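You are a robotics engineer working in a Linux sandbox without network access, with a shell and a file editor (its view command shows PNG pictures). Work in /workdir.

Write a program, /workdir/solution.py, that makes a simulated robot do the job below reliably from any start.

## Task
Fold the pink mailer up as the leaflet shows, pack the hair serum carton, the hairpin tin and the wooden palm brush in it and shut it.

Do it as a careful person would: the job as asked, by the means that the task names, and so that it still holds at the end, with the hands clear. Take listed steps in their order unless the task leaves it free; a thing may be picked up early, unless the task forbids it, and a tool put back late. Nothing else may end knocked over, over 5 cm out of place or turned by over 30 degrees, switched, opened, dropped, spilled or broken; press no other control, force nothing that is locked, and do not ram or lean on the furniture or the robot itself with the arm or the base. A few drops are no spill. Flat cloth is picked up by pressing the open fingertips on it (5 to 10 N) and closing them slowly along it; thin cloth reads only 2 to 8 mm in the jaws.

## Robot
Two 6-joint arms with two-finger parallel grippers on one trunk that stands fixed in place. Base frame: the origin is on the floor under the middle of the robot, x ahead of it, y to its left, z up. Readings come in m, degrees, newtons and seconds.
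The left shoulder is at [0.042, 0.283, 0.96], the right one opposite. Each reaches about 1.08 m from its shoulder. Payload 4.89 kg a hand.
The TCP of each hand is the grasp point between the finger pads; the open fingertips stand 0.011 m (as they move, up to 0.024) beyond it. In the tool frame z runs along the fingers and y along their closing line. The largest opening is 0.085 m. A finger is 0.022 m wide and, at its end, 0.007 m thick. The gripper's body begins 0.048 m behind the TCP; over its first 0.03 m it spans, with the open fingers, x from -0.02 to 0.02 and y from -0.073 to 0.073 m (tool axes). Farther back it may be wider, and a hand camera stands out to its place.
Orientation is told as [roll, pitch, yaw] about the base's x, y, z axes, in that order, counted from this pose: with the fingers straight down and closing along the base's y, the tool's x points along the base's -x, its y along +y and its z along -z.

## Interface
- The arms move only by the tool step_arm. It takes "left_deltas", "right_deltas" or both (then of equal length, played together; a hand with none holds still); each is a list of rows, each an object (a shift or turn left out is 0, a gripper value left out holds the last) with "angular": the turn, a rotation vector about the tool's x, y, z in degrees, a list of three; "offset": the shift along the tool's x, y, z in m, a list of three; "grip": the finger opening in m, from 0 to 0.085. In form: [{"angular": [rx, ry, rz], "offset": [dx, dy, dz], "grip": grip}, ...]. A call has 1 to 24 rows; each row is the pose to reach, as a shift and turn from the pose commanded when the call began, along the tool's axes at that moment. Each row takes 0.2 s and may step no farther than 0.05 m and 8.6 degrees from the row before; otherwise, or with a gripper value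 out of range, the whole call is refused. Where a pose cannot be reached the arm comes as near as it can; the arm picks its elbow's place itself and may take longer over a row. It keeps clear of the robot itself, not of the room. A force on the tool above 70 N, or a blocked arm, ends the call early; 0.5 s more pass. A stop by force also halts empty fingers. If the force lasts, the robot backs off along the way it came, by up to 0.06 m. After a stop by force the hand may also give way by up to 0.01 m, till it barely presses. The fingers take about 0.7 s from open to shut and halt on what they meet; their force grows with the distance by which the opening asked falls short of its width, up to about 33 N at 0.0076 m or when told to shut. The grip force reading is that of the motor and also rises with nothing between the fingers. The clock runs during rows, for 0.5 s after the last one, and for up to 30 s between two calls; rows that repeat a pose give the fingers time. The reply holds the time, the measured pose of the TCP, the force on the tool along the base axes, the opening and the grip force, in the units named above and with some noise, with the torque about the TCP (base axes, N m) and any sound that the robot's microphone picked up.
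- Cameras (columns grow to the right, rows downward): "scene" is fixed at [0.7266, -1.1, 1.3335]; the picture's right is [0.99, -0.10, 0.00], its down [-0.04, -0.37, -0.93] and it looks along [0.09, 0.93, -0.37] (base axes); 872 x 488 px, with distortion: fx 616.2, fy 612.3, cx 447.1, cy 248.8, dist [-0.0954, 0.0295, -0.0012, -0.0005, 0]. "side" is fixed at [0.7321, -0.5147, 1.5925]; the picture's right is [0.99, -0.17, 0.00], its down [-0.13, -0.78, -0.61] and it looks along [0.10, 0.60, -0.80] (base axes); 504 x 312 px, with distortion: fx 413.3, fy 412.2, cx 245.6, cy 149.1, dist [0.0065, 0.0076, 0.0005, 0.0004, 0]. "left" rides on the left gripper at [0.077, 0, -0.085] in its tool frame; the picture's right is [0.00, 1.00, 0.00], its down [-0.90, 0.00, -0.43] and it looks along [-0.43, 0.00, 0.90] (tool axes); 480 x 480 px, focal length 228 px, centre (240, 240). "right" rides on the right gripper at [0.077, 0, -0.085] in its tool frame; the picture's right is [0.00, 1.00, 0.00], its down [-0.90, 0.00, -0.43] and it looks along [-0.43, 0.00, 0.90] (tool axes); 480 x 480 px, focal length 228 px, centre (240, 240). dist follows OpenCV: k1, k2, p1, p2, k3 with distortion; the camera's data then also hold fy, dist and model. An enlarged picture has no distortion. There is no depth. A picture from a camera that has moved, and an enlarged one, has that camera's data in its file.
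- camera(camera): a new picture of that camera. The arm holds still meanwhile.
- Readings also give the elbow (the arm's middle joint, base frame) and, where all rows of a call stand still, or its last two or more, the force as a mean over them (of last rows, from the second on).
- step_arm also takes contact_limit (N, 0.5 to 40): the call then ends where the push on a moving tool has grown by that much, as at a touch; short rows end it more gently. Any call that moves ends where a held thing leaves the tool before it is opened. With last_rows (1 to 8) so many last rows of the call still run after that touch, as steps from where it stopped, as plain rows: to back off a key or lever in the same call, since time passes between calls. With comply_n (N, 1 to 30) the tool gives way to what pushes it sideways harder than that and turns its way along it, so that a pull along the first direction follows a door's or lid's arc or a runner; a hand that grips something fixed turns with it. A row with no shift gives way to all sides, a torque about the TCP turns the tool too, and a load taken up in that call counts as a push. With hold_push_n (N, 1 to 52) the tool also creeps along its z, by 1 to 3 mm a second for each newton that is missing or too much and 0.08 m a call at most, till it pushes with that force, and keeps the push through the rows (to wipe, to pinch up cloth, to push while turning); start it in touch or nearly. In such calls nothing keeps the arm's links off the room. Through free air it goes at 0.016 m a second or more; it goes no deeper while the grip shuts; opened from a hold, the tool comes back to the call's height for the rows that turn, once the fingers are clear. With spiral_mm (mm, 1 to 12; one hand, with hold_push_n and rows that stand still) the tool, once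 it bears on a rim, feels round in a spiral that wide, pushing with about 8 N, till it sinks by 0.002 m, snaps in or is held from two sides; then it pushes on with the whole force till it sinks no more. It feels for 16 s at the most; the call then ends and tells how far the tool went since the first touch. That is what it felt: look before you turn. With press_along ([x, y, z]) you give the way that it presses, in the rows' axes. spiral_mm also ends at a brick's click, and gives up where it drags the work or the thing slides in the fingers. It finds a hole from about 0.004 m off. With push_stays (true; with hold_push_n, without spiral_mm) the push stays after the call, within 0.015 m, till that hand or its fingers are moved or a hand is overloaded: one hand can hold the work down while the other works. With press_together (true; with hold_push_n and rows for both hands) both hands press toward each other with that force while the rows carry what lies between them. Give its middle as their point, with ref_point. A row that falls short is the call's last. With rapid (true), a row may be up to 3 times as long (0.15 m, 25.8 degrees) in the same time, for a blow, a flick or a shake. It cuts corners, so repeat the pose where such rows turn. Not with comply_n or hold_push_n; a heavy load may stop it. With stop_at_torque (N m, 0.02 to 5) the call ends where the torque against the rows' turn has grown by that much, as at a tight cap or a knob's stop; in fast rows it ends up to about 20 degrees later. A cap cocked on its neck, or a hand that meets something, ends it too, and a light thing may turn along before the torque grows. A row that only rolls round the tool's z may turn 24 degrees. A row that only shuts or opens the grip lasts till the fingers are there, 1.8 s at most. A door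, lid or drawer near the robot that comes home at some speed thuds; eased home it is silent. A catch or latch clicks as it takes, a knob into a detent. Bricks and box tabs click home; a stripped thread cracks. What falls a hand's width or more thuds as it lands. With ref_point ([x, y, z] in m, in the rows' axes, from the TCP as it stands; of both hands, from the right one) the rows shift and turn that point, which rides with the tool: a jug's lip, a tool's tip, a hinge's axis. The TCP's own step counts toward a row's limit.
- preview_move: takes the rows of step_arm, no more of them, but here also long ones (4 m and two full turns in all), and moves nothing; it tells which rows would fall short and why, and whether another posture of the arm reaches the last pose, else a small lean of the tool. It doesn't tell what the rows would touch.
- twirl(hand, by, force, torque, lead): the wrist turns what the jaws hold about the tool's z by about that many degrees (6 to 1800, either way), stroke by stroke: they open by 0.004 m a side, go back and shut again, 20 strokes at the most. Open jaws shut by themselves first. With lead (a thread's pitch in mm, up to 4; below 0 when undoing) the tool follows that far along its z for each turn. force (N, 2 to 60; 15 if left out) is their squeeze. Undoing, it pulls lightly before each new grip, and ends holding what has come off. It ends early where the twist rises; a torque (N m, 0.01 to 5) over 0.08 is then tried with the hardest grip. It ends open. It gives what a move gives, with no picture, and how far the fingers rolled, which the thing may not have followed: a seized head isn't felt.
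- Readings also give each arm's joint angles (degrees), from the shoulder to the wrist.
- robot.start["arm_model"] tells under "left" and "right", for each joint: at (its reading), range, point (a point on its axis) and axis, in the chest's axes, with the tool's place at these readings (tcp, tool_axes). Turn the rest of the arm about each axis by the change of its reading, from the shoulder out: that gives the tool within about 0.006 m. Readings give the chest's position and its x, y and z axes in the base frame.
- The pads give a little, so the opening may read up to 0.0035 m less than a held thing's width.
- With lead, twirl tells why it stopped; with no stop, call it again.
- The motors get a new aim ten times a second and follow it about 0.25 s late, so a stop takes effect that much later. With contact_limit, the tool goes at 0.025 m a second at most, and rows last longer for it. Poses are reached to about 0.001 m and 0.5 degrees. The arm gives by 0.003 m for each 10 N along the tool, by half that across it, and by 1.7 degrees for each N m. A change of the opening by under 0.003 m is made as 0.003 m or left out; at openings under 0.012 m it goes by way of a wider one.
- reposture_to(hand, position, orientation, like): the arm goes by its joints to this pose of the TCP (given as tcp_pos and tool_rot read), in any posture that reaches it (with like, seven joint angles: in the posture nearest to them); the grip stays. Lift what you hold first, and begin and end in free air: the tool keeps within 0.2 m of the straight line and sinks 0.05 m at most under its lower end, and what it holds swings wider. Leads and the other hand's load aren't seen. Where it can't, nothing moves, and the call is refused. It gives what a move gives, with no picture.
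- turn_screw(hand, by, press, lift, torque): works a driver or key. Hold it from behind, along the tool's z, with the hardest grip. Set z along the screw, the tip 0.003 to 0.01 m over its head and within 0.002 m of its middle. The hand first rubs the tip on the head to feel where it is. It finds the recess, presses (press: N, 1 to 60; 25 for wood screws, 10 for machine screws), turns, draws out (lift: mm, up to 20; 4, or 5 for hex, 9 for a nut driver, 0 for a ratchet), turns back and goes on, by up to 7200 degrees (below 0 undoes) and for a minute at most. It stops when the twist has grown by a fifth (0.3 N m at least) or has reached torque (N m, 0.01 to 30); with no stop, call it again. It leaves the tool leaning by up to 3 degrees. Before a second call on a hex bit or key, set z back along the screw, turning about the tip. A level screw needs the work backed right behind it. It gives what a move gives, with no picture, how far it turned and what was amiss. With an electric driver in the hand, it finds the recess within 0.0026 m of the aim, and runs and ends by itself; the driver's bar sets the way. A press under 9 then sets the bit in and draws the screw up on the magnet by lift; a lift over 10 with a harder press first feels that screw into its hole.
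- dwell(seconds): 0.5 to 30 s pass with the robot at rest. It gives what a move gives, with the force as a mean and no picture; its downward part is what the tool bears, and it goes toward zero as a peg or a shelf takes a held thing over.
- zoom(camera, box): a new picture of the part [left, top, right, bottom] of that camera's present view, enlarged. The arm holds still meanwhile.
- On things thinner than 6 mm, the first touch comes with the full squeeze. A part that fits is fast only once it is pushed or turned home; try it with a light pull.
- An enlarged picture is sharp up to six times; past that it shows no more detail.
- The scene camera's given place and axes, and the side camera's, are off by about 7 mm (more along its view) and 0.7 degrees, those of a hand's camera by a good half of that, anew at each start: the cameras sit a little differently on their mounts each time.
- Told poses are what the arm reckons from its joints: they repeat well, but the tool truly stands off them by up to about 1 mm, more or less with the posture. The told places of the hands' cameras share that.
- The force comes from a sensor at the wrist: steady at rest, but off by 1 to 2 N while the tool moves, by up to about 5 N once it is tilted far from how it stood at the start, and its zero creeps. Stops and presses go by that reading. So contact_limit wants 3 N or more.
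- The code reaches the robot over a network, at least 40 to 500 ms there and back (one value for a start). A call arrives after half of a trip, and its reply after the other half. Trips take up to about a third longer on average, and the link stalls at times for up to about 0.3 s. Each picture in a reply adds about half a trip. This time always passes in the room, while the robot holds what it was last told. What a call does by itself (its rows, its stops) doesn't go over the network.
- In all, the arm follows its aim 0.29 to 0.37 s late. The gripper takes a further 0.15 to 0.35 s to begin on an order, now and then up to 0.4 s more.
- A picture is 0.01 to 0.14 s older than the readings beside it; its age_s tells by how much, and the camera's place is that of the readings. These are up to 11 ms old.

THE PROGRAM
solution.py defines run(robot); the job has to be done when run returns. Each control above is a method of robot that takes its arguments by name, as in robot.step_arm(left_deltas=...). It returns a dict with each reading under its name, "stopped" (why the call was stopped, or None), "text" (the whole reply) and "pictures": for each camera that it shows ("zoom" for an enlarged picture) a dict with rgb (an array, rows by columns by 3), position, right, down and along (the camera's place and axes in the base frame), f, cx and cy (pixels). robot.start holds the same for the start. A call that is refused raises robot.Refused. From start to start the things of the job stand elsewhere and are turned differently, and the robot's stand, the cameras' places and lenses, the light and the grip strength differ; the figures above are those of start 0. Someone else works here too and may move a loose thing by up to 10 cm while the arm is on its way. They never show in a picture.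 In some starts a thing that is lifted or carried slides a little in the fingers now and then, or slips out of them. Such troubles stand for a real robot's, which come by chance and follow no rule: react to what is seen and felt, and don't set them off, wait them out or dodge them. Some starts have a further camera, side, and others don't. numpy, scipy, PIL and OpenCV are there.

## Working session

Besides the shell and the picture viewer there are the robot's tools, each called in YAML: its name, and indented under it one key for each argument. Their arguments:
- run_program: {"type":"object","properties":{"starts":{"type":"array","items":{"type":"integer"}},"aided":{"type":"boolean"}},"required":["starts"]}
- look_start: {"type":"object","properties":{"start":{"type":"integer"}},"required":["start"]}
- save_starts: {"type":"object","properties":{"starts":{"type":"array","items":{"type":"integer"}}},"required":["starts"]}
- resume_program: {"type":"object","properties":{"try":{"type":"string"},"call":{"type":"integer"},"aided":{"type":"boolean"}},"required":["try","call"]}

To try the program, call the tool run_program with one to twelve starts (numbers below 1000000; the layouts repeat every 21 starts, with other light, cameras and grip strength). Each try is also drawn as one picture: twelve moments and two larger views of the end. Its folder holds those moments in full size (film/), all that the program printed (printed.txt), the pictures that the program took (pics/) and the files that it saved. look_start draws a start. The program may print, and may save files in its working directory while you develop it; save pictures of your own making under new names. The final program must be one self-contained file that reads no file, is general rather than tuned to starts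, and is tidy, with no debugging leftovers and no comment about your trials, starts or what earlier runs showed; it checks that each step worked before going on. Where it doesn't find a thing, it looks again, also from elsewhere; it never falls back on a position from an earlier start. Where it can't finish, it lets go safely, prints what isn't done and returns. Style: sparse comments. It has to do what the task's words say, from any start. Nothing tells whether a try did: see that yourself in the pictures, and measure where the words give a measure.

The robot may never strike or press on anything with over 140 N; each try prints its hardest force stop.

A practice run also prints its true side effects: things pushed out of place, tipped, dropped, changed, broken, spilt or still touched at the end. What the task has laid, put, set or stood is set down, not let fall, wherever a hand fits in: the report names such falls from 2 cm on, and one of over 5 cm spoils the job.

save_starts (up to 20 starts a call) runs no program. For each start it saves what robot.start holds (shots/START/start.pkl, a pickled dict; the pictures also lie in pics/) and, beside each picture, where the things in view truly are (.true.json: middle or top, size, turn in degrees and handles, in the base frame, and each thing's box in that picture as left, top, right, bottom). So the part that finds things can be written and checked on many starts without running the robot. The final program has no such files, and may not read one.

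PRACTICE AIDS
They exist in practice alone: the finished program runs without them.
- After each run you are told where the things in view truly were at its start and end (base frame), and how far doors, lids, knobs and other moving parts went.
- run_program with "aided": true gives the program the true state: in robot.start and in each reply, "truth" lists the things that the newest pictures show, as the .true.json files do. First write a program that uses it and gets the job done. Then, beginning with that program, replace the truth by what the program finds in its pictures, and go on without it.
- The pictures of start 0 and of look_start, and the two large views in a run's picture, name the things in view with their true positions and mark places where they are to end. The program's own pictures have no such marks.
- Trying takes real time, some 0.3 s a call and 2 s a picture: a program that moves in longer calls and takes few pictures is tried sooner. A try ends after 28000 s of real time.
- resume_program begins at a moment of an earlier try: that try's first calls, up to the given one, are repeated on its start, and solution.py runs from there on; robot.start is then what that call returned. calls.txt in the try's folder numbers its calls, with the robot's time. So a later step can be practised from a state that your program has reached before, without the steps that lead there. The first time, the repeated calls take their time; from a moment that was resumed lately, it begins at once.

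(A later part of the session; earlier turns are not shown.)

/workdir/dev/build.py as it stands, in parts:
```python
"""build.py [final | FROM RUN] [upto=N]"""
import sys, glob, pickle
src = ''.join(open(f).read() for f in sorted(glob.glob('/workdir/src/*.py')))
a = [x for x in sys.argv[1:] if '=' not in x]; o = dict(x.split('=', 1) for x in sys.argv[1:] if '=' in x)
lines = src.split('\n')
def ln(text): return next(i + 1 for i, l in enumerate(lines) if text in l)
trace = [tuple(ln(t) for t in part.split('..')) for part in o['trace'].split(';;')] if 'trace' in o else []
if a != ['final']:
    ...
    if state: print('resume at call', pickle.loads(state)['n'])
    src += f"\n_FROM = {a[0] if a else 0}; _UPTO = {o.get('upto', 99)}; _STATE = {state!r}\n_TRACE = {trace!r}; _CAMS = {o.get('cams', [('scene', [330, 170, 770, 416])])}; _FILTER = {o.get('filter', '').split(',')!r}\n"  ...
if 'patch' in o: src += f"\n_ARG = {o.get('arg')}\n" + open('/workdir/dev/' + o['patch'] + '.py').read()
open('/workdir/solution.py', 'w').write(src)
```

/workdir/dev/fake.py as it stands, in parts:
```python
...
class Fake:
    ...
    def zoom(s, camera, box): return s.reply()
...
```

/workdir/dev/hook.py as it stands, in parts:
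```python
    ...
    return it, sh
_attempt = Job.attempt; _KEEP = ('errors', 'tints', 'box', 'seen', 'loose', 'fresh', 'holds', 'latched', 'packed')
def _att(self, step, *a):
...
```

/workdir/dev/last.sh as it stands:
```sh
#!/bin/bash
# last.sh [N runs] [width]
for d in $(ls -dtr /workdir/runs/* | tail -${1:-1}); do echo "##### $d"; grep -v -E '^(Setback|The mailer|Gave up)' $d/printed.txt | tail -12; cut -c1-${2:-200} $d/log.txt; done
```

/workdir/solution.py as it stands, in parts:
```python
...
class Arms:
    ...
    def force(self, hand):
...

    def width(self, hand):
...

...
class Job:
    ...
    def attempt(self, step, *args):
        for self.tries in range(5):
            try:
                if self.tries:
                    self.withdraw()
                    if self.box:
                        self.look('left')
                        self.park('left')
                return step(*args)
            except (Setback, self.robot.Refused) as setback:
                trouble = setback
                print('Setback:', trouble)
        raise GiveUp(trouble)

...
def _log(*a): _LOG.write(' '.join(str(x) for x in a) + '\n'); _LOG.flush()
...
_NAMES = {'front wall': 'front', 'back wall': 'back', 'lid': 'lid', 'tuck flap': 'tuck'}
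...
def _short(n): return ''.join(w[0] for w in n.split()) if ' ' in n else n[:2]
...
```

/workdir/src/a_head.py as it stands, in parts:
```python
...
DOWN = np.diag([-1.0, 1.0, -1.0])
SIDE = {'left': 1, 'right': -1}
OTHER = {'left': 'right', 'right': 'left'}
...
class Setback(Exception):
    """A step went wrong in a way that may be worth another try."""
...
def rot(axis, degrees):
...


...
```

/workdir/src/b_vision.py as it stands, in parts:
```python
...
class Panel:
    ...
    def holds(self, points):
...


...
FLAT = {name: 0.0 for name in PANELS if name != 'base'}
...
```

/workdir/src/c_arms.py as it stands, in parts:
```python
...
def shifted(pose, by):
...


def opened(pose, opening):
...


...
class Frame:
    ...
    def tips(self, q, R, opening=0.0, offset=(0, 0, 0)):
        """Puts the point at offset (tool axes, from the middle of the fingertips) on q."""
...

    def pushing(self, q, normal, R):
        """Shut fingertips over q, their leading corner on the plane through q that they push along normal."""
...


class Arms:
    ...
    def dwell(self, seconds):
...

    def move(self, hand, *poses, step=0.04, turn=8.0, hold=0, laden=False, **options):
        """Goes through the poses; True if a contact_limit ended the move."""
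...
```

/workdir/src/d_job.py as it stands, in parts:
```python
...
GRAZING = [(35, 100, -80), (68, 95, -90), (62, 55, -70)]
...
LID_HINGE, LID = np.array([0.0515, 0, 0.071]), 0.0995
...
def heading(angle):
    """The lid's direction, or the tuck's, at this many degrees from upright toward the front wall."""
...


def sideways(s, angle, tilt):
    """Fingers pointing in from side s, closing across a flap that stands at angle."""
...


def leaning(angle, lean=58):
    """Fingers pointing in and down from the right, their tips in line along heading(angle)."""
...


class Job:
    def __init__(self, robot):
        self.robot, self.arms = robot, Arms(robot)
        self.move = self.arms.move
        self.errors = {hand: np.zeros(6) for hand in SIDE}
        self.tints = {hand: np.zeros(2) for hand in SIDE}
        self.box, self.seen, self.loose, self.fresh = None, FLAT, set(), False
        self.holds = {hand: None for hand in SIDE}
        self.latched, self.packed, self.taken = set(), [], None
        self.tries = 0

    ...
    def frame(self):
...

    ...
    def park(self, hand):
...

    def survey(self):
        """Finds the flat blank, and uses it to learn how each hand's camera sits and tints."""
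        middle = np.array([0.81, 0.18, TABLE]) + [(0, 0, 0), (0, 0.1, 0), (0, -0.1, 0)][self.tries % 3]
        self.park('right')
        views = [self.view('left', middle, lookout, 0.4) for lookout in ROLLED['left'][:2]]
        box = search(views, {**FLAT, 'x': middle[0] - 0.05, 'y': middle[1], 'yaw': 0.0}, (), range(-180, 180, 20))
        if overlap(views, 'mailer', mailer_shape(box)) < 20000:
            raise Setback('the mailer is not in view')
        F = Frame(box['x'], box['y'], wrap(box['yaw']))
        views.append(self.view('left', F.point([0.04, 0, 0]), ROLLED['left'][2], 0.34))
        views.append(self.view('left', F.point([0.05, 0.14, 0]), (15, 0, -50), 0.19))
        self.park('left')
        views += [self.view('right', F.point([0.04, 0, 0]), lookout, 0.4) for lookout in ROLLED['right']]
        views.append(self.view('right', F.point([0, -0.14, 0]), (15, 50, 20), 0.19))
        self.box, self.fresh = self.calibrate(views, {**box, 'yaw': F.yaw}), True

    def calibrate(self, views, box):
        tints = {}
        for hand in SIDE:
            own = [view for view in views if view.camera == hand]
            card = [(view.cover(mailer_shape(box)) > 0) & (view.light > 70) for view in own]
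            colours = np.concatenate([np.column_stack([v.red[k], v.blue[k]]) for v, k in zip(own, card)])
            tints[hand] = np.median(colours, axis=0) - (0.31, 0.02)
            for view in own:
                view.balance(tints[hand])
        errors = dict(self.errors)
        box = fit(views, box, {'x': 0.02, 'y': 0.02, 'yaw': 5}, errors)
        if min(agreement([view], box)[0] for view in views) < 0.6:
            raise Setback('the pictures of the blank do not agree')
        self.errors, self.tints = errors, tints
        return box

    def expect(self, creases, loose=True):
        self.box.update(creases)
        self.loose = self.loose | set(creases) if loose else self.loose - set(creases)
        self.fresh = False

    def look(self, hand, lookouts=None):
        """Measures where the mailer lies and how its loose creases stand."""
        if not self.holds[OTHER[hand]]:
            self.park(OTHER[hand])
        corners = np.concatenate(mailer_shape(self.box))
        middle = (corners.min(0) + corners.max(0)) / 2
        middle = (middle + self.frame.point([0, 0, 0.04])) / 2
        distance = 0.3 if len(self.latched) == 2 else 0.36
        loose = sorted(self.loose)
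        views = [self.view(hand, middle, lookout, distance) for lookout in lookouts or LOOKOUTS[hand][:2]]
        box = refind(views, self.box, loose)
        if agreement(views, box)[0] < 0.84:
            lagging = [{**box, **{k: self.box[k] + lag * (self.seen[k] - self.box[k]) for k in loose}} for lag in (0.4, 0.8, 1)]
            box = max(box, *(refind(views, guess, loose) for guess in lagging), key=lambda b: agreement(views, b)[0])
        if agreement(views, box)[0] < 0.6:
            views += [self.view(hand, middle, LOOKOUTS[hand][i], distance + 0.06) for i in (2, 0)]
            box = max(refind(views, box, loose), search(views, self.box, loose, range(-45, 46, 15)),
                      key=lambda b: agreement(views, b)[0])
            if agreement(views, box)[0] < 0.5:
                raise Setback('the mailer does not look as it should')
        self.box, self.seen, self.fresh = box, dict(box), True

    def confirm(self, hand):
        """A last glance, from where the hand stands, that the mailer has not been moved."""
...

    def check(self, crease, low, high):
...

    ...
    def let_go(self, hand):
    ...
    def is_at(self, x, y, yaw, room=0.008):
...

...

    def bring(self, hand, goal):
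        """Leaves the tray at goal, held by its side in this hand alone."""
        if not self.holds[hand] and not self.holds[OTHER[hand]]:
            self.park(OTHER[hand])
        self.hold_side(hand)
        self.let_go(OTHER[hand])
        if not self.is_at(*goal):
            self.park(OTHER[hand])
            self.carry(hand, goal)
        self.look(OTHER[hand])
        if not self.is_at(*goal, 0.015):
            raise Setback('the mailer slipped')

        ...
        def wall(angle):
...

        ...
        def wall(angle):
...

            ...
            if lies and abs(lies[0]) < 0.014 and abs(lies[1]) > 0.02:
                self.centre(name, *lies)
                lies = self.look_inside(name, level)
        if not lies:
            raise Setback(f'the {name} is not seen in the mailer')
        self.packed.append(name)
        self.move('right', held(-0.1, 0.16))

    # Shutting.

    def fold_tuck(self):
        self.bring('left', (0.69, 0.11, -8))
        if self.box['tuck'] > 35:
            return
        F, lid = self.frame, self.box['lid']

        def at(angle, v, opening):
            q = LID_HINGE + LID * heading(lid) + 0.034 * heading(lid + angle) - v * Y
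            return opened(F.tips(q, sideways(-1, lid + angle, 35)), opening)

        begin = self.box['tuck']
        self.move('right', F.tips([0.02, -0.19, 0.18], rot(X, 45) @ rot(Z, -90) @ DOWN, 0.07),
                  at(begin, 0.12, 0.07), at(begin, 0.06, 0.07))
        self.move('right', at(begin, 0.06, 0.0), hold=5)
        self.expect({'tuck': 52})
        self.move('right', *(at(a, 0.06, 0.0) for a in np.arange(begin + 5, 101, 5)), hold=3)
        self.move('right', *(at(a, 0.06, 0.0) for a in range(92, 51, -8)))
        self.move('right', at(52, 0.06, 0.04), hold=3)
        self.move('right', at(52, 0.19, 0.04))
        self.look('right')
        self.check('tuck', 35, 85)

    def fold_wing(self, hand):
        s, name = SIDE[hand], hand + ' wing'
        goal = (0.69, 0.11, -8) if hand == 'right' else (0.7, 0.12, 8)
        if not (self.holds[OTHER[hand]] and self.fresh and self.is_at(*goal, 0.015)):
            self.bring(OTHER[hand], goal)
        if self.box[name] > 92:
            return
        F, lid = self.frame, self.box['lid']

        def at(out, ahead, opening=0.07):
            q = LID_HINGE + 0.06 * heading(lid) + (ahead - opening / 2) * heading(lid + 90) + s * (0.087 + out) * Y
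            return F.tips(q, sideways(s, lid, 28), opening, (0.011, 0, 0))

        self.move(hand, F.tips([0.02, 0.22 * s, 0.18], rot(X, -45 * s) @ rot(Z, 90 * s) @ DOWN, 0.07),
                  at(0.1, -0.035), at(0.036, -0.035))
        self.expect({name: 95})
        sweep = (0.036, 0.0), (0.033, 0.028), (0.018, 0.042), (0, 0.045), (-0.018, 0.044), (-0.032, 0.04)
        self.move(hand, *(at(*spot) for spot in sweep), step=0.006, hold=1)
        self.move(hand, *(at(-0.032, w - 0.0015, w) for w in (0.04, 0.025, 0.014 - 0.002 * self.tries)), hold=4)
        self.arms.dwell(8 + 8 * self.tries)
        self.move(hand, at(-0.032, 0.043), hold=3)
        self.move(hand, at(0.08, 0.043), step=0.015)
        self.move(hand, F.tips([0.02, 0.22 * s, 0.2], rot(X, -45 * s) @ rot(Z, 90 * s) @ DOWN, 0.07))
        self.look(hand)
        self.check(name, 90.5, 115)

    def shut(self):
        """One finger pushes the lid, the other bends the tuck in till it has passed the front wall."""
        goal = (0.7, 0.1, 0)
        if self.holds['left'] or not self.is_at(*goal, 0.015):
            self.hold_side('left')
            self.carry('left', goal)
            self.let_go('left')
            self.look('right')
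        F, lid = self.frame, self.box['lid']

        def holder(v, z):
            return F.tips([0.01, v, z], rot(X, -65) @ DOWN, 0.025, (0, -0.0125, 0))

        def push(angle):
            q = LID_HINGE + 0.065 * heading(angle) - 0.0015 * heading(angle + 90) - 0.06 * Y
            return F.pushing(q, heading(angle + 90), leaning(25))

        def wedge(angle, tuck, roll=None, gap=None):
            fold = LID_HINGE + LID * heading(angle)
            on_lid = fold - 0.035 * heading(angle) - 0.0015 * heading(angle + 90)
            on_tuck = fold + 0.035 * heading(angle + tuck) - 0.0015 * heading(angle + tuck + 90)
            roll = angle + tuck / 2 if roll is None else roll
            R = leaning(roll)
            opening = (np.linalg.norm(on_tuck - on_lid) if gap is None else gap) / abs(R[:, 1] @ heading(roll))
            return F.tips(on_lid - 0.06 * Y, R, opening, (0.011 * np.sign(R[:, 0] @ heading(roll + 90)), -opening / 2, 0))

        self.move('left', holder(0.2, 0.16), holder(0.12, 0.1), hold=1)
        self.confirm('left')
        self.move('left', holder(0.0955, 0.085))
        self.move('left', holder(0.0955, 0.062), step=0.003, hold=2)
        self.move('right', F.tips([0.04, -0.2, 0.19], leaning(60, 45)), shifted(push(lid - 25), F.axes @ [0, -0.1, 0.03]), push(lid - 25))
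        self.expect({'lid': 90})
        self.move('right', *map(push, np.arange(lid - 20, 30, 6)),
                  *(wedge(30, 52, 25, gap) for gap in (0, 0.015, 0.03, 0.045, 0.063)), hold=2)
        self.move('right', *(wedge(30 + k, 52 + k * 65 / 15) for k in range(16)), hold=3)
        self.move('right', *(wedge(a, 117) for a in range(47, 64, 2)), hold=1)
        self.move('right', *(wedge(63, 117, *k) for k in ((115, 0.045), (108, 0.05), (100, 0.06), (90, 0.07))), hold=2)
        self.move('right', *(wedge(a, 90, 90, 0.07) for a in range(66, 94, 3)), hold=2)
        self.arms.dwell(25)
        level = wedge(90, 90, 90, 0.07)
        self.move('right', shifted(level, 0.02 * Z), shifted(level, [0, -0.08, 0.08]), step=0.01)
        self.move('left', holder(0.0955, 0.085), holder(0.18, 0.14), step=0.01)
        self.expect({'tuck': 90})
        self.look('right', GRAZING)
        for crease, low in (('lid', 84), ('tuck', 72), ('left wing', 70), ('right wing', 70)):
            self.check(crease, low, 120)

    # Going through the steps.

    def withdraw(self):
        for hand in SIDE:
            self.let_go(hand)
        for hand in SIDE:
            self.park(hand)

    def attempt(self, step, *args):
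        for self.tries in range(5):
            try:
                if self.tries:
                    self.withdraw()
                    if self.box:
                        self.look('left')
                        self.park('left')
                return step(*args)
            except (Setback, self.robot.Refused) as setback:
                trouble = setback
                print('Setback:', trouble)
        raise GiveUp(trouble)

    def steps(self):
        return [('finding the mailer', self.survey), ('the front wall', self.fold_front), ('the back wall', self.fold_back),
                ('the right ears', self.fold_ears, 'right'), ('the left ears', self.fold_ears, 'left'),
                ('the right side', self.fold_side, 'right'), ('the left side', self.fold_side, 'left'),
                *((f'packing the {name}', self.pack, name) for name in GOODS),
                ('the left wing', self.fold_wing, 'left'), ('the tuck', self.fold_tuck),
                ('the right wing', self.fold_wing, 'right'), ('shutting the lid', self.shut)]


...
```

```bash
cd /workdir && for r in 34 40 39; do echo "#### $r"; sed -n '/== 12/,$p' runs/047_start$r/log.txt | cut -c1-150 | head -8; grep -E "shut:" runs/047_start$r/all.txt | head -15 | cut -c1-90; done; echo; sed -n '/== 11/,$p' runs/047_start41/log.txt | cut -c1-150 | head -12; sed -n '1095,1114p' solution.py | cut -c1-140; ls runs/047_start34/film
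```

```text
#### 34
== 12 fold_wing right call 332 t=697
  [344] look r (0.690,0.113,-8) ag=0.92/2 d=(1.3,2.3,0.1) li=-37/-37 tu=52/50 lw=95/96 rw=97/96
== 13 shut  call 344 t=732
  [353] look r (0.701,0.100,-0) ag=0.90/2 d=(1.2,2.4,-0.4) li=-36/-37 tu=52/50 lw=95/96 rw=96/96
   [360] shut:1105 r F=[ 0  3 -2] w=38.4 z=133.9  heard: thud, thud, thud
  [377] look r (0.701,0.100,-0) ag=0.00/5 d=(85.2,266.4,-84.4) li=90 tu=90 lw=95 rw=96
>>> Setback: the mailer does not look as it should
  [386] look l (0.701,0.100,-0) ag=0.00/4 d=(85.2,266.4,-84.4) li=90 tu=90 lw=95 rw=96
   [354] shut:1097 l F=[0 4 2] w=25.6 z=98.9  
   [356] shut:1099 l F=[0 4 2] w=25.2 z=83.7  
   [357] shut:1100 l F=[0 4 3] w=25.6 z=60.4  
   [358] shut:1101 r F=[ 1 -1  0] w=0.0 z=107.2  
   [359] shut:1103 r F=[ 0  3 -2] w=72.4 z=167.9  
   [360] shut:1105 r F=[ 0  3 -2] w=38.4 z=133.9  heard: thud, thud, thud
   [361] shut:1106 r F=[ 0  2 -2] w=41.6 z=110.8  
   [362] shut:1107 r F=[ 0  3 -2] w=70.0 z=119.5  
   [363] shut:1108 r F=[ 0  3 -2] w=70.0 z=86.8  
   [364] shut:1109 r F=[ 0  3 -2] w=70.0 z=86.8  
   [365] shut:1111 r F=[ 0  3 -2] w=70.0 z=170.3  
   [366] shut:1112 l F=[0 3 2] w=25.6 z=138.5  
#### 40
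== 12 fold_wing right call 348 t=724
  [360] look r (0.690,0.112,-8) ag=0.93/2 d=(1.2,1.0,0.1) li=-39/-39 tu=53/50 lw=95/95 rw=98/97
== 13 shut  call 360 t=760
  [369] look r (0.700,0.100,-0) ag=0.89/2 d=(1.0,1.2,-0.1) li=-39/-39 tu=53/50 lw=95/95 rw=98/97
  [391] look r (0.697,0.092,-1) ag=0.92/3 d=(-0.6,0.3,0.5) li=56/54 tu=52/53 lw=94/95 rw=100/97
>>> Setback: the lid fold stands at 56 degrees
  [396] look l (0.696,0.090,-1) ag=0.89/2 d=(-1.7,-1.6,-0.4) li=55/54 tu=52/53 lw=94/95 rw=100/97
  [417] look r (0.705,0.092,2) ag=0.96/3 d=(0.5,0.8,0.2) li=56/54 tu=52/53 lw=91/94 rw=99/97
   [370] shut:1097 l F=[-1  1 -3] w=24.4 z=99.1  
   [372] shut:1099 l F=[-1  0 -3] w=24.4 z=84.0  
   [373] shut:1100 l F=[-5  0 17] w=28.9 z=67.0  
   [374] shut:1101 r F=[ 3 -2  1] w=0.0 z=104.2  
   [375] shut:1103 r F=[ 4  1 -1] w=73.3 z=167.7  
   [376] shut:1105 r F=[3 3 0] w=40.3 z=134.4 stopped in row 22 (right hand): the held thi
   [377] shut:1105 r F=[0 2 2] w=40.3 z=134.5  
   [378] shut:1105 r F=[0 0 2] w=40.3 z=134.7  
   [379] shut:1106 r F=[ 1  3 12] w=48.4 z=115.5  
   [380] shut:1107 r F=[4 1 0] w=70.7 z=119.8  
   [381] shut:1108 r F=[ 1  3 11] w=71.2 z=91.4  
   [382] shut:1109 r F=[ 2  2 10] w=71.2 z=90.9  
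   [383] shut:1111 r F=[ 2  2 -2] w=70.5 z=170.5  
   [384] shut:1112 l F=[-1  0 -3] w=24.4 z=142.9  
   [398] shut:1097 l F=[-1  0 -3] w=25.2 z=98.6  
#### 39
== 12 fold_wing right call 333 t=682
  [345] look r (0.691,0.112,-8) ag=0.92/2 d=(1.5,1.0,0.3) li=-40/-40 tu=52/51 lw=95/95 rw=97/96
== 13 shut  call 345 t=718
  [354] look r (0.700,0.101,-0) ag=0.89/2 d=(1.9,1.4,-0.4) li=-40/-40 tu=52/51 lw=95/95 rw=97/96
  [374] look r (0.700,0.101,-0) ag=0.90/3 d=(1.3,0.8,-0.2) li=88/91 tu=90/88 lw=95 rw=97/96
>>> The mailer is folded, packed and shut.
   [355] shut:1097 l F=[ 3 -3 -1] w=25.6 z=98.0  
   [357] shut:1099 l F=[ 2 -3 -1] w=25.6 z=84.1  
   [358] shut:1100 l F=[-2 -4 20] w=28.3 z=67.5  
   [359] shut:1101 r F=[ 1 -3  2] w=0.0 z=103.1  
   [360] shut:1103 r F=[ 2 -2  0] w=72.8 z=168.2  
   [361] shut:1105 r F=[ 2 -1  2] w=42.0 z=134.0  
   [362] shut:1106 r F=[-1  2  4] w=40.4 z=110.8  
   [363] shut:1107 r F=[ 4 -2  3] w=71.2 z=120.8  
   [364] shut:1108 r F=[1 0 2] w=70.5 z=87.2  
   [365] shut:1109 r F=[0 0 2] w=70.5 z=87.2  
   [366] shut:1111 r F=[0 0 0] w=70.5 z=171.0  
   [367] shut:1112 l F=[ 3 -3 -2] w=24.4 z=139.3  

== 11 fold_tuck  call 333 t=802
  [347] look r (0.691,0.110,-8) ag=0.90/2 d=(1.9,-0.7,0.3) li=-37/-37 lw=96/97
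  [357] look r (0.691,0.110,-8) ag=0.92/2 d=(2.1,-0.8,0.3) li=-39/-39 tu=54/52 lw=96/97
== 12 fold_wing right call 357 t=862
  [369] look r (0.690,0.110,-8) ag=0.93/2 d=(2.1,-0.5,0.2) li=-8/-11 tu=50/51 lw=95/97 rw=1/1
>>> Setback: the right wing fold stands at 1 degrees
  [378] look l (0.689,0.112,-8) ag=0.89/2 d=(1.2,0.7,-0.1) li=-8/-11 tu=50/51 lw=99/97 rw=0/1
  [388] look r (0.695,0.109,-8) ag=0.92/2 d=(2.1,0.2,0.0) li=-12/-14 tu=51/51 lw=97/97 li=90/95 rw=-0/1
  [400] look r (0.695,0.109,-8) ag=0.91/2 d=(2.2,0.4,-0.0) li=-14/-15 tu=51/51 lw=97/97 lt=90/85 li=90/96 rw=102/100
== 13 shut  call 400 t=989
  [409] look r (0.700,0.098,-0) ag=0.87/2 d=(1.8,0.7,-0.1) li=-15/-15 tu=52/51 lw=96/97 rw=101/100
  [429] look r (0.701,0.097,0) ag=0.89/3 d=(0.5,-0.1,0.4) li=89/91 tu=90/89 lw=96/97 lt=90/84 rw=101/100
            return F.tips(on_lid - 0.06 * Y, R, opening, (0.011 * np.sign(R[:, 0] @ heading(roll + 90)), -opening / 2, 0))

        self.move('left', holder(0.2, 0.16), holder(0.12, 0.1), hold=1)
        self.confirm('left')
        self.move('left', holder(0.0955, 0.085))
        self.move('left', holder(0.0955, 0.062), step=0.003, hold=2)
        self.move('right', F.tips([0.04, -0.2, 0.19], leaning(60, 45)), shifted(push(lid - 25), F.axes @ [0, -0.1, 0.03]), push(lid - 25))
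        self.expect({'lid': 90})
        self.move('right', *map(push, np.arange(lid - 20, 30, 6)),
                  *(wedge(30, 52, 25, gap) for gap in (0, 0.015, 0.03, 0.045, 0.063)), hold=2)
        self.move('right', *(wedge(30 + k, 52 + k * 65 / 15) for k in range(16)), hold=3)
        self.move('right', *(wedge(a, 117) for a in range(47, 64, 2)), hold=1)
        self.move('right', *(wedge(63, 117, *k) for k in ((115, 0.045), (108, 0.05), (100, 0.06), (90, 0.07))), hold=2)
        self.move('right', *(wedge(a, 90, 90, 0.07) for a in range(66, 94, 3)), hold=2)
        self.arms.dwell(25)
        level = wedge(90, 90, 90, 0.07)
        self.move('right', shifted(level, 0.02 * Z), shifted(level, [0, -0.08, 0.08]), step=0.01)
        self.move('left', holder(0.0955, 0.085), holder(0.18, 0.14), step=0.01)
        self.expect({'tuck': 90})
        self.look('right', GRAZING)
00_0s.png
01_29s.png
02_69s.png
03_102s.png
04_153s.png
05_196s.png
06_279s.png
07_351s.png
08_489s.png
09_616s.png
10_805s.png
11_887s.png
```

```bash
cd /workdir && cat > dev/snap.py <<'E'
_m2 = Arms.move
def _drop(self, hand, *poses, **k):
    fr = _sys._getframe(1); r = _m2(self, hand, *poses, **k)
    if fr.f_code.co_name == _ARG[0] and hand in _ARG[1]:
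        T = {}
        for cam, box in _ARG[2]:
            q = self.robot._r.zoom(camera=cam, box=box); _S['n'] += 1
            T.update({t['name'].replace('pink mailer ', ''): t for t in q.get('truth') or []})
        m = T.get('pink mailer')
        _log(f"  [{_S['n']}] :{fr.f_lineno} {hand[0]} F={np.round(self.force(hand))} L={np.round(self.force('left'))} w={self.width(hand) * 1000:.0f} " + ' '.join(f"{_short(_NAMES[n])}={t['now']:.0f}" for n, t in sorted(T.items()) if n in _NAMES and any(w in _NAMES[n] for w in _FILTER)) + (f" m={np.round(np.array(m['centre']) * 1000)} {m['yaw']}" if m else ''))
    return r
Arms.move = _drop
E
python3 dev/build.py 13 047_start40 patch=snap "arg=('shut','left right',[('scene',[380,150,640,330])])" filter=lid,tuck,wing,front; cat dev/mont.py; sed -i 's/for self.tries in range(5):/for self.tries in range(_TRIES):/' solution.py; echo "_TRIES=1" >> solution.py
```

```text
resume at call 360
import sys,glob,numpy as np
from PIL import Image
# mont.py pattern cols width [gain]
pat=sys.argv[1]; cols=int(sys.argv[2]); w=int(sys.argv[3]); gain=float(sys.argv[4]) if len(sys.argv)>4 else 1.0
d=sorted(glob.glob('/workdir/runs/*'))[-1]
fs=[]
for p in pat.split(','): fs+=sorted(glob.glob(p if p.startswith('/') else d+'/'+p))
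if len(sys.argv)>5: fs=eval('fs['+sys.argv[5]+']')
ims=[Image.open(f).convert('RGB') for f in fs]
ims=[i.resize((w,int(w*i.size[1]/i.size[0])),Image.LANCZOS) for i in ims]
h=max(i.size[1] for i in ims); rows=(len(ims)+cols-1)//cols
out=Image.new('RGB',(w*cols,h*rows))
for k,i in enumerate(ims): out.paste(i,((k%cols)*w,(k//cols)*h))
a=np.array(out)/255.; Image.fromarray((a**(1/gain)*255).astype(np.uint8)).save('/tmp/a.png'); print([f.split('/')[-1] for f in fs])
```

resume_program:
  try: "047_start40"
  call: 360
  aided: true

```text
start 40: the program ran to its end; ended at 855 s after 44 calls; force stops 0; side effects: none; picture: runs/048_start40/film.png
truly, at the start (base frame, m): pink mailer middle [0.757, 0.189, 0.741], turned -93.0 degrees; hair serum carton middle [0.81, -0.157, 0.757], turned -100.0 degrees; pink mailer inside top [0.761, 0.189, 0.743], turned -93.0 degrees; hairpin tin middle [0.726, -0.148, 0.756], turned -93.0 degrees; wooden palm brush middle [0.895, -0.165, 0.757], turned -90.0 degrees; pink mailer front wall middle [0.671, 0.193, 0.741], turned to 0.0 degrees (shut 90.0, open 0.0); pink mailer left front ear middle [0.678, 0.311, 0.741], turned to -0.0 degrees (shut 90.0, open 0.0); pink mailer right front ear middle [0.666, 0.076, 0.741], turned to -0.0 degrees (shut 90.0, open 0.0); goods board middle [0.81, -0.157, 0.744], turned -96.0 degrees; pink mailer left outer wall middle [0.764, 0.322, 0.741], turned to -0.0 degrees (shut 90.0, open 0.0); pink mailer left wall top middle [0.766, 0.359, 0.741], turned to -0.0 degrees (shut 90.0, open 0.0); pink mailer right outer wall middle [0.75, 0.056, 0.741], turned to -0.0 degrees (shut 90.0, open 0.0); pink mailer right inner wall middle [0.746, -0.019, 0.741], turned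 to -0.0 degrees (shut 90.0, open 0.0); pink mailer left inner wall middle [0.768, 0.396, 0.741], turned to -0.0 degrees (shut 90.0, open 0.0); pink mailer right wall top middle [0.748, 0.018, 0.741], turned to -0.0 degrees (shut 90.0, open 0.0); pink mailer back wall middle [0.843, 0.184, 0.741], turned to -0.0 degrees (shut 90.0, open 0.0)
truly, at the end (base frame, m): pink mailer middle [0.7, 0.096, 0.741], turned -90.0 degrees; hair serum carton middle [0.701, 0.093, 0.752], turned -89.0 degrees; pink mailer inside top [0.704, 0.096, 0.743], turned -90.0 degrees; hairpin tin middle [0.7, 0.097, 0.769], turned -89.0 degrees; wooden palm brush middle [0.697, 0.096, 0.786], turned -91.0 degrees; pink mailer left wall top middle [0.7, 0.191, 0.811], turned to 87.9 degrees (shut 90.0, open 0.0); pink mailer left front ear middle [0.671, 0.191, 0.775], turned to 89.5 degrees (shut 90.0, open 0.0); pink mailer left outer wall middle [0.7, 0.194, 0.776], turned to 89.6 degrees (shut 90.0, open 0.0); pink mailer left inner wall middle [0.7, 0.187, 0.777], turned to 91.5 degrees (shut 90.0, open 0.0); pink mailer left lid wing middle [0.702, 0.181, 0.783], turned to 94.6 degrees (shut 90.0, open 0.0); pink mailer left back ear middle [0.728, 0.191, 0.774], turned to 89.5 degrees (shut 90.0, open 0.0); pink mailer right wall top middle [0.701, 0.001, 0.811], turned to 88.9 degrees (shut 90.0, open 0.0); pink mailer right front ear middle [0.672, 0.0, 0.775], turned to 89.4 degrees (shut 90.0, open 0.0); pink mailer right outer wall middle [0.701, -0.003, 0.776], turned to 89.6 degrees (shut 90.0, open 0.0); pink mailer front wall middle [0.648, 0.095, 0.776], turned to 89.3 degrees (shut 90.0, open 0.0); pink mailer tuck flap middle [0.651, 0.095, 0.775], turned to 88.3 degrees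 (shut 90.0, open 0.0)
truly, parts that move: pink mailer front wall turns from 90 (shut) to 0 (open) degrees: 0 at the start, 0 to 150.1 on the way, 89.3 at the end; pink mailer left front ear turns from 90 (shut) to 0 (open) degrees: -0 at the start, -40.3 to 162.4 on the way, 89.5 at the end; pink mailer right front ear turns from 90 (shut) to 0 (open) degrees: -0 at the start, -40.3 to 158.5 on the way, 89.4 at the end; pink mailer left outer wall turns from 90 (shut) to 0 (open) degrees: -0 at the start, -0.1 to 90.4 on the way, 89.6 at the end; pink mailer left wall top turns from 90 (shut) to 0 (open) degrees: -0 at the start, -0.3 to 92.1 on the way, 87.9 at the end; pink mailer right outer wall turns from 90 (shut) to 0 (open) degrees: -0 at the start, -0.6 to 90.5 on the way, 89.6 at the end; pink mailer right inner wall turns from 90 (shut) to 0 (open) degrees: -0 at the start, -0 to 134.6 on the way, 90.5 at the end; pink mailer left inner wall turns from 90 (shut) to 0 (open) degrees: -0 at the start, -0 to 132.4 on the way, 91.5 at the end
The mailer is folded, packed and shut.
```

```bash
cd /workdir && dev/last.sh 1 150 | sed -E 's/ [lr]fe=[0-9]+//g'; ls $(ls -dtr runs/* | tail -1)/pics | tr '\n' ' '
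```

```text
##### /workdir/runs/048_start40
== 13 shut  call 361 t=761
  [370] look r (0.700,0.100,-0) ag=0.88/2 d=(1.6,1.0,-0.1) li=-39/-39 tu=53/50 lw=95/95 rw=98/97
  [372] :1097 l F=[-1.  0. -3.] L=[-1.  0. -3.] w=24 fr=90 lw=95 li=-39 rw=97 m=[698.  99. 741.] -90.0
  [375] :1099 l F=[-1.  0. -2.] L=[-1.  0. -2.] w=24 fr=90 lw=95 li=-39 rw=97 tu=50 m=[698.  99. 741.] -90.0
  [377] :1100 l F=[-6.  1. 16.] L=[-6.  1. 16.] w=29 fr=90 lw=95 li=-39 rw=97 m=[698.  99. 741.] -90.0
  [379] :1101 r F=[ 3. -1. -0.] L=[-3.  1. 15.] w=0 lw=95 li=-38 rw=97 tu=50 m=[698.  99. 743.] -90.0
  [381] :1103 r F=[ 3.  2. -2.] L=[-2.  0. 15.] w=73 lw=95 li=26 rw=97 tu=50 m=[698.  99. 741.] -91.0
  [385] :1105 r F=[-1.  4.  3.] L=[-2. -0.  3.] w=40 lw=95 li=43 rw=97 tu=114 m=[700.  99. 741.] -89.0
  [387] :1106 r F=[1. 4. 2.] L=[-2. -0.  3.] w=40 lw=95 rw=97 tu=114 m=[702.  98. 741.] -89.0
  [389] :1107 r F=[4. 0. 2.] L=[-3.  1.  0.] w=72 lw=95 li=58 rw=97 tu=107 m=[700.  98. 741.] -90.0
  [391] :1108 r F=[2. 0. 2.] L=[-2.  1.  0.] w=71 lw=95 rw=97 m=[700.  98. 741.] -90.0
  [394] :1111 r F=[ 2.  2. -1.] L=[-2.  1. -2.] w=71 lw=95 li=91 tu=88 m=[700.  96. 741.] -90.0
  [396] :1112 l F=[-1. -0. -3.] L=[-1. -0. -3.] w=25 lw=95 rw=97 m=[700.  96. 741.] -90.0
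  [403] look r (0.701,0.096,0) ag=0.83/3 d=(0.9,0.2,0.4) li=89/91 tu=78/88 lw=95 rw=98/97
>>> The mailer is folded, packed and shut.
410_zoom.json 410_zoom.png 418_zoom.json 418_zoom.png 420_zoom.json 420_zoom.png 423_zoom.json 423_zoom.png 424_zoom.json 424_zoom.png 426_zoom.json 426_zoom.png 428_zoom.json 428_zoom.png 430_zoom.json 430_zoom.png 432_zoom.json 432_zoom.png 436_zoom.json 436_zoom.png 438_zoom.json 438_zoom.png 440_zoom.json 440_zoom.png 442_zoom.json 442_zoom.png 446_zoom.json 446_zoom.png 448_zoom.json 448_zoom.png 451_zoom.json 451_zoom.png 453_zoom.json 453_zoom.png 455_zoom.json 455_zoom.png 
```

```bash
cd /workdir && python3 dev/mont.py 'pics/424_zoom.png,pics/428_zoom.png,pics/432_zoom.png,pics/436_zoom.png,pics/438_zoom.png,pics/440_zoom.png' 3 520 1.4
```

```text
['424_zoom.png', '428_zoom.png', '432_zoom.png', '436_zoom.png', '438_zoom.png', '440_zoom.png']
```

View /tmp/a.png

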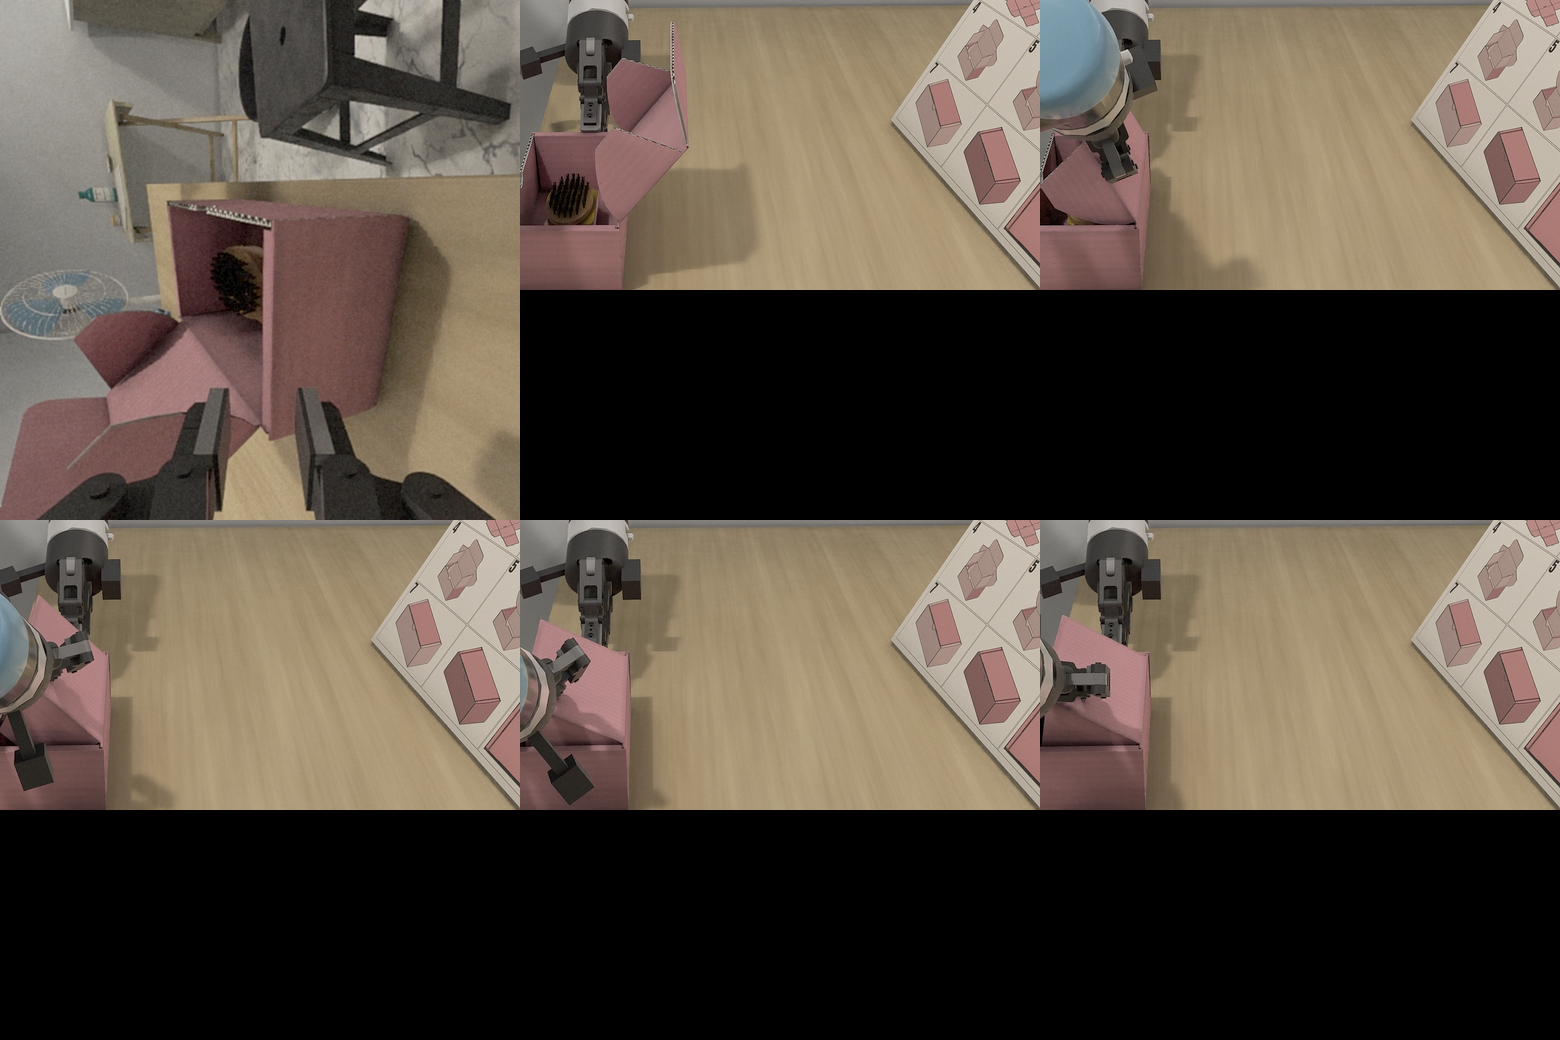

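```bash
cd /workdir && grep -E "^\s+\[3(5[7-9]|6[0-9]|8[8-9]|9[0-9])\]" runs/047_start41/all.txt | cut -c1-140; echo; grep -E "fold_wing" runs/047_start39/all.txt | tail -7| cut -c1-140; for r in runs/047* runs/041*; do grep -E "fold_wing:10(5[0-9]|6[0-9])" $r/all.txt | sed -E 's/.*fold_wing:([0-9]+) (.) F=\[([^]]*)\] w=([0-9.]+) z=([0-9.]+)(.{0,9}).*/\2[\3]\4/' | tr -s ' ' | awk 'NR%7==1||NR%7==2||NR%7==3' | tr '\n' ' '; echo; done
```

```text
   [358] fold_wing:1058 r F=[ 0 -1  0] w=70.5 z=72.0  
   [359] fold_wing:1062 r F=[ 2 -2  0] w=70.5 z=121.3  
   [360] fold_wing:1062 r F=[ 1 -2  0] w=70.5 z=119.6  
   [361] fold_wing:1063 r F=[ 4 -2 24] w=16.4 z=134.0  
   [362] fold_wing:1064 r F=[ 4 -3 24] w=16.4 z=133.8  
   [363] fold_wing:1065 r F=[ 2  0 -1] w=69.9 z=120.7  
   [364] fold_wing:1066 r F=[0 0 0] w=70.5 z=121.4  
   [365] fold_wing:1067 r F=[0 1 0] w=70.5 z=212.0  
   [366] look:593 r F=[0 0 0] w=85.2 z=245.5  
   [368] look:593 r F=[2 1 0] w=85.2 z=244.9  
   [389] fold_wing:1058 r F=[0 0 0] w=70.5 z=112.0  
   [390] fold_wing:1062 r F=[ 0 -1  0] w=70.5 z=129.3  
   [391] fold_wing:1062 r F=[ 0 -1  0] w=70.5 z=128.7  
   [392] fold_wing:1063 r F=[0 2 0] w=10.4 z=132.1  
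   [393] fold_wing:1064 r F=[0 1 0] w=10.4 z=132.2  
   [394] fold_wing:1065 r F=[0 0 0] w=69.9 z=129.4  
   [395] fold_wing:1066 r F=[0 1 0] w=69.9 z=129.0  
   [396] fold_wing:1067 r F=[0 1 0] w=69.9 z=211.5  
   [397] look:593 r F=[0 0 0] w=84.8 z=246.8  
   [399] look:593 r F=[1 1 0] w=84.8 z=246.3  

   [335] fold_wing:1062 r F=[ 0 -3  1] w=70.5 z=119.6  
   [336] fold_wing:1062 r F=[ 0 -2  1] w=70.5 z=118.3  
   [337] fold_wing:1063 r F=[ 0 -1  0] w=13.3 z=120.6  
   [338] fold_wing:1064 r F=[ 0 -1  0] w=13.3 z=120.6  
   [339] fold_wing:1065 r F=[ 0 -2  0] w=69.9 z=119.6  
   [340] fold_wing:1066 r F=[ 0 -1  0] w=69.9 z=120.3  
   [341] fold_wing:1067 r F=[ 1 -1  0] w=69.9 z=211.0  
l[0 1 2]70.4 l[0 3 2]70.4 l[0 3 3]70.4 l[2 0 1]70.4 r[ 1 -1 2]70.0 r[ 0 -3 2]70.0 r[ 0 -2 2]70.8 r[ 1 -2 1]70.8 
l[0 0 2]70.0 l[0 2 3]70.4 l[0 1 3]70.4 l[ 0 -1 1]70.4 r[ 1 -1 -3]70.0 r[ 1 -2 -2]70.4 r[ 1 0 -2]70.0 r[ 1 -1 -3]70.0 
l[-1 4 2]70.4 l[0 6 2]70.4 l[-1 5 3]70.4 l[0 3 2]70.8 r[ 0 3 -2]70.0 r[ 0 1 -2]70.0 r[ 0 4 -2]70.0 r[ 0 3 -2]70.0 
l[-1 0 -1]70.4 l[-2 2 0]70.4 l[-2 1 0]70.4 l[ 0 0 -1]70.4 r[ 2 0 -1]70.1 r[ 1 -2 -1]70.1 r[ 2 1 -2]70.1 r[ 1 -1 -1]70.1 
l[-1 0 -2]70.8 l[ 0 1 -2]70.8 l[-1 0 -1]70.8 l[-1 -1 -1]70.3 r[ 0 -3 -2]70.0 r[ 0 -4 -1]70.0 r[ 0 -2 -2]70.8 r[ 1 -2 0]70.8 
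l[ 1 -1 -1]70.4 l[ 0 0 -1]70.4 l[0 0 0]70.4 l[0 0 0]70.4 r[-2 2 -4]70.0 r[-2 0 -3]70.0 r[-2 2 -3]70.8 r[-1 1 -2]70.8 
l[ 2 -3 -1]70.5 l[ 2 -1 -1]70.5 l[ 2 -2 -1]70.5 l[ 2 -2 -1]70.5 r[ 0 -1 0]70.5 r[ 0 -3 1]70.5 r[ 0 -1 0]69.9 r[ 1 -1 0]69.9 
l[-2 1 -3]70.5 l[-2 2 -3]70.5 l[-2 2 -3]70.5 l[-1 0 -2]69.9 r[ 2 1 -2]69.9 r[ 1 0 -1]69.9 r[ 2 2 -2]70.5 r[2 2 0]70.5 
l[0 1 4]70.5 l[0 3 4]70.5 l[0 2 4]70.5 l[0 0 2]70.5 r[ 0 -1 0]70.5 r[ 2 -2 0]70.5 r[0 0 0]70.5 r[0 1 0]70.5 r[0 0 0]70.5 r[0 0 0]69.9 r[0 1 0]69.9 r[0 1 0]69.9 
l[-2 0 0]70.5 l[-2 2 1]70.5 l[-2 1 1]70.5 l[-1 -1 0]69.6 r[ 0 -3 2]70.5 r[ 0 -5 3]70.5 r[ 0 -2 2]69.9 r[ 1 -1 2]69.9 
```

```bash
cd /workdir && python3 - <<'E'
p='src/d_job.py'; s=open(p).read()
def rep(a,b,n=1):
    global s
    assert s.count(a)==n,(a,s.count(a))
    s=s.replace(a,b)
a=s.index("    # Shutting."); b=s.index("    # Going through the steps.")
s=s[:a]+'''    # Shutting.

    def bend_tuck(self, *shapes):
        """Pinches the tuck and leads it through the shapes (lid, tuck), to let go at the last."""
        F, now = self.frame, (self.box['lid'], self.box['tuck'])

        def at(lid, tuck, v=0.06, opening=0.0):
            q = LID_HINGE + LID * heading(lid) + 0.034 * heading(lid + tuck) - v * Y
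            return opened(F.tips(q, sideways(-1, lid + tuck, 35)), opening)

        self.move('right', F.tips([0.02, -0.19, 0.18], rot(X, 45) @ rot(Z, -90) @ DOWN, 0.05),
                  at(*now, 0.12, 0.05), at(*now, 0.06, 0.05))
        self.move('right', at(*now), hold=5)
        self.expect(dict(zip(('lid', 'tuck'), shapes[-1])))
        for shape in shapes:
            count = int(np.abs(np.subtract(shape, now)).max() / 5) + 2
            self.move('right', *(at(*between) for between in np.linspace(now, shape, count)[1:]), hold=3)
            now = shape
        self.move('right', at(*now, 0.06, 0.04), hold=3)
        self.move('right', at(*now, 0.19, 0.04))

    def fold_tuck(self):
        if self.box['tuck'] < 35:
            self.bring('left', (0.69, 0.11, -8))
            self.bend_tuck((self.box['lid'], 100), (self.box['lid'], 52))
            self.look('right')
            self.check('tuck', 35, 85)

    def fold_wing(self, hand):
        s, name = SIDE[hand], hand + ' wing'
        if self.box[name] > 91:
            return
        goal = (0.69, 0.11, -8) if hand == 'right' else (0.7, 0.12, 8)
        if not (self.holds[OTHER[hand]] and self.is_at(*goal, 0.015)):
            self.bring(OTHER[hand], goal)
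        F, lid = self.frame, self.box['lid']

        def at(out, ahead, opening=0.07):
            along = np.interp(out, [0, 0.046], [0.06, 0.05])
            q = LID_HINGE + along * heading(lid) + (ahead - opening / 2) * heading(lid + 90) + s * (0.087 + out) * Y
            return F.tips(q, sideways(s, lid, 28), opening, (0.011, 0, 0))

        aside = F.tips([0.02, 0.22 * s, 0.19], rot(X, -45 * s) @ rot(Z, 90 * s) @ DOWN, 0.07)
        self.move(hand, aside, at(0.1, -0.035), at(0.046, -0.035))
        self.expect({name: 95})
        sweep = (0.046, 0.0), (0.041, 0.018), (0.033, 0.03), (0.018, 0.042), (0, 0.045), (-0.018, 0.044), (-0.032, 0.04)
        self.move(hand, *(at(*spot) for spot in sweep), step=0.006, hold=1)
        self.move(hand, *(at(-0.032, w - 0.0015, w) for w in (0.04, 0.025, 0.014 - 0.002 * self.tries)), hold=4)
        self.arms.dwell(8 + 5 * self.tries)
        self.move(hand, at(-0.032, 0.043), hold=3)
        self.move(hand, at(0.08, 0.043), step=0.015)
        self.move(hand, aside)
        self.look(hand)
        self.check(name, 90.5, 115)

    def pin(self):
        """A left fingertip bears on the left wall's top, just clear of the wing's way. Gives the unloaded force."""
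        def holder(v, z):
            return self.frame.tips([0.01, v, z], rot(X, -65) @ DOWN, 0.025, (0, -0.0125, 0))

        self.move('left', holder(0.2, 0.16), holder(0.12, 0.1), hold=1)
        self.confirm('left')
        rest = self.arms.force('left')
        for v in (0.093, 0.09):
            self.move('left', holder(0.11, 0.087), holder(v, 0.085))
            self.move('left', holder(v, 0.062), step=0.003, hold=2)
            if (self.arms.force('left') - rest)[2] > 12:
                return rest
        raise Setback('the left finger missed the wall')

    def unpin(self):
        up = shifted(self.arms.aim['left'], 0.023 * Z)
        self.move('left', up, shifted(up, self.frame.axes @ [0, 0.085, 0.055]), step=0.01)

    def shut(self):
        """One finger pushes the lid, the other bends the tuck in till it has passed the front wall."""
        if self.box['lid'] > 15 and (self.box['lid'] < 60 or self.box['tuck'] < 66):
            self.pin()
            self.bend_tuck((-35, self.box['tuck']), (-12, 52))
            self.unpin()
            self.look('right')
        if self.box['lid'] < 60:
            self.fold_wing('left')
            self.fold_tuck()
            self.fold_wing('right')
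            self.bring('left', (0.73, 0.1, 0), look=False)
            self.let_go('left')
        F, lid = self.frame, self.box['lid']

        def push(angle):
            q = LID_HINGE + 0.065 * heading(angle) - 0.0015 * heading(angle + 90) - 0.06 * Y
            return F.pushing(q, heading(angle + 90), leaning(25))

        def wedge(angle, tuck, roll=None, gap=None):
            fold = LID_HINGE + LID * heading(angle)
            on_lid = fold - 0.035 * heading(angle) - 0.0015 * heading(angle + 90)
            on_tuck = fold + 0.035 * heading(angle + tuck) - 0.0015 * heading(angle + tuck + 90)
            roll = angle + tuck / 2 if roll is None else roll
            R = leaning(roll)
            opening = (np.linalg.norm(on_tuck - on_lid) if gap is None else gap) / abs(R[:, 1] @ heading(roll))
            return F.tips(on_lid - 0.06 * Y, R, opening, (0.011 * np.sign(R[:, 0] @ heading(roll + 90)), -opening / 2, 0))

        rest, level = self.pin(), wedge(90, 90, 90, 0.07)
        self.move('right', F.tips([0.04, -0.2, 0.19], leaning(60, 45)))
        if lid < 60:
            self.move('right', shifted(push(lid - 25), F.axes @ [0, -0.1, 0.03]), push(lid - 25))
            self.expect({'lid': 10})
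            self.move('right', *map(push, np.arange(lid - 20, 30, 6)),
                      *(wedge(30, 52, 25, gap) for gap in (0, 0.015, 0.03, 0.045, 0.063)), hold=2)
            if (self.arms.force('left') - rest)[2] < 8:
                raise Setback('the left finger slid off the wall')
            self.move('right', *(wedge(30 + k, 52 + k * 65 / 15) for k in range(16)), hold=3)
            self.move('right', *(wedge(a, 117) for a in range(47, 64, 2)), hold=1)
            self.move('right', *(wedge(63, 117, *k) for k in ((115, 0.045), (108, 0.05), (100, 0.06), (90, 0.07))), hold=2)
        else:
            self.move('right', shifted(level, 0.06 * Z))
        self.expect({'lid': 90, 'tuck': 90})
        self.move('right', *(wedge(a, 90, 90, 0.07) for a in range(66, 94, 3)), hold=2)
        self.arms.dwell(25)
        self.move('right', shifted(level, 0.02 * Z), shifted(level, [0, -0.08, 0.08]), step=0.01)
        self.unpin()
        self.look('right', GRAZING)
        for crease, low in (('lid', 84), ('tuck', 66), ('left wing', 70), ('right wing', 70)):
            self.check(crease, low, 120)

'''+s[b:]
rep('''    def bring(self, hand, goal):
''','''    def bring(self, hand, goal, look=True):
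''')
rep('''        self.look(OTHER[hand])
        if not self.is_at(*goal, 0.015):
''','''        if look:
            self.look(OTHER[hand])
        if not self.is_at(*goal, 0.015):
''')
rep('''        for hand in SIDE:
            self.let_go(hand)
        for hand in SIDE:
            self.park(hand)
''','''        for clear in (self.let_go, self.park):
            clear('right')
            clear('left')
''')
rep("self.box, self.seen, self.loose, self.fresh = None, FLAT, set(), False","self.box, self.seen, self.loose = None, FLAT, set()")
rep("self.box, self.fresh = self.calibrate(views, {**box, 'yaw': F.yaw}), True","self.box = self.calibrate(views, {**box, 'yaw': F.yaw})")
rep("        self.fresh = False\n","",2)
rep("self.box, self.seen, self.fresh = box, dict(box), True","self.box, self.seen = box, dict(box)")
open(p,'w').write(s)
p='dev/hook.py'; s=open(p).read()
rep("'loose', 'fresh', ","'loose', ")
open(p,'w').write(s)
E
python3 dev/build.py 10 047_start34 patch=snap "arg=('shut','right',[('scene',[380,150,640,330])])" filter=lid,tuck,wing
```

```text
resume at call 286
```

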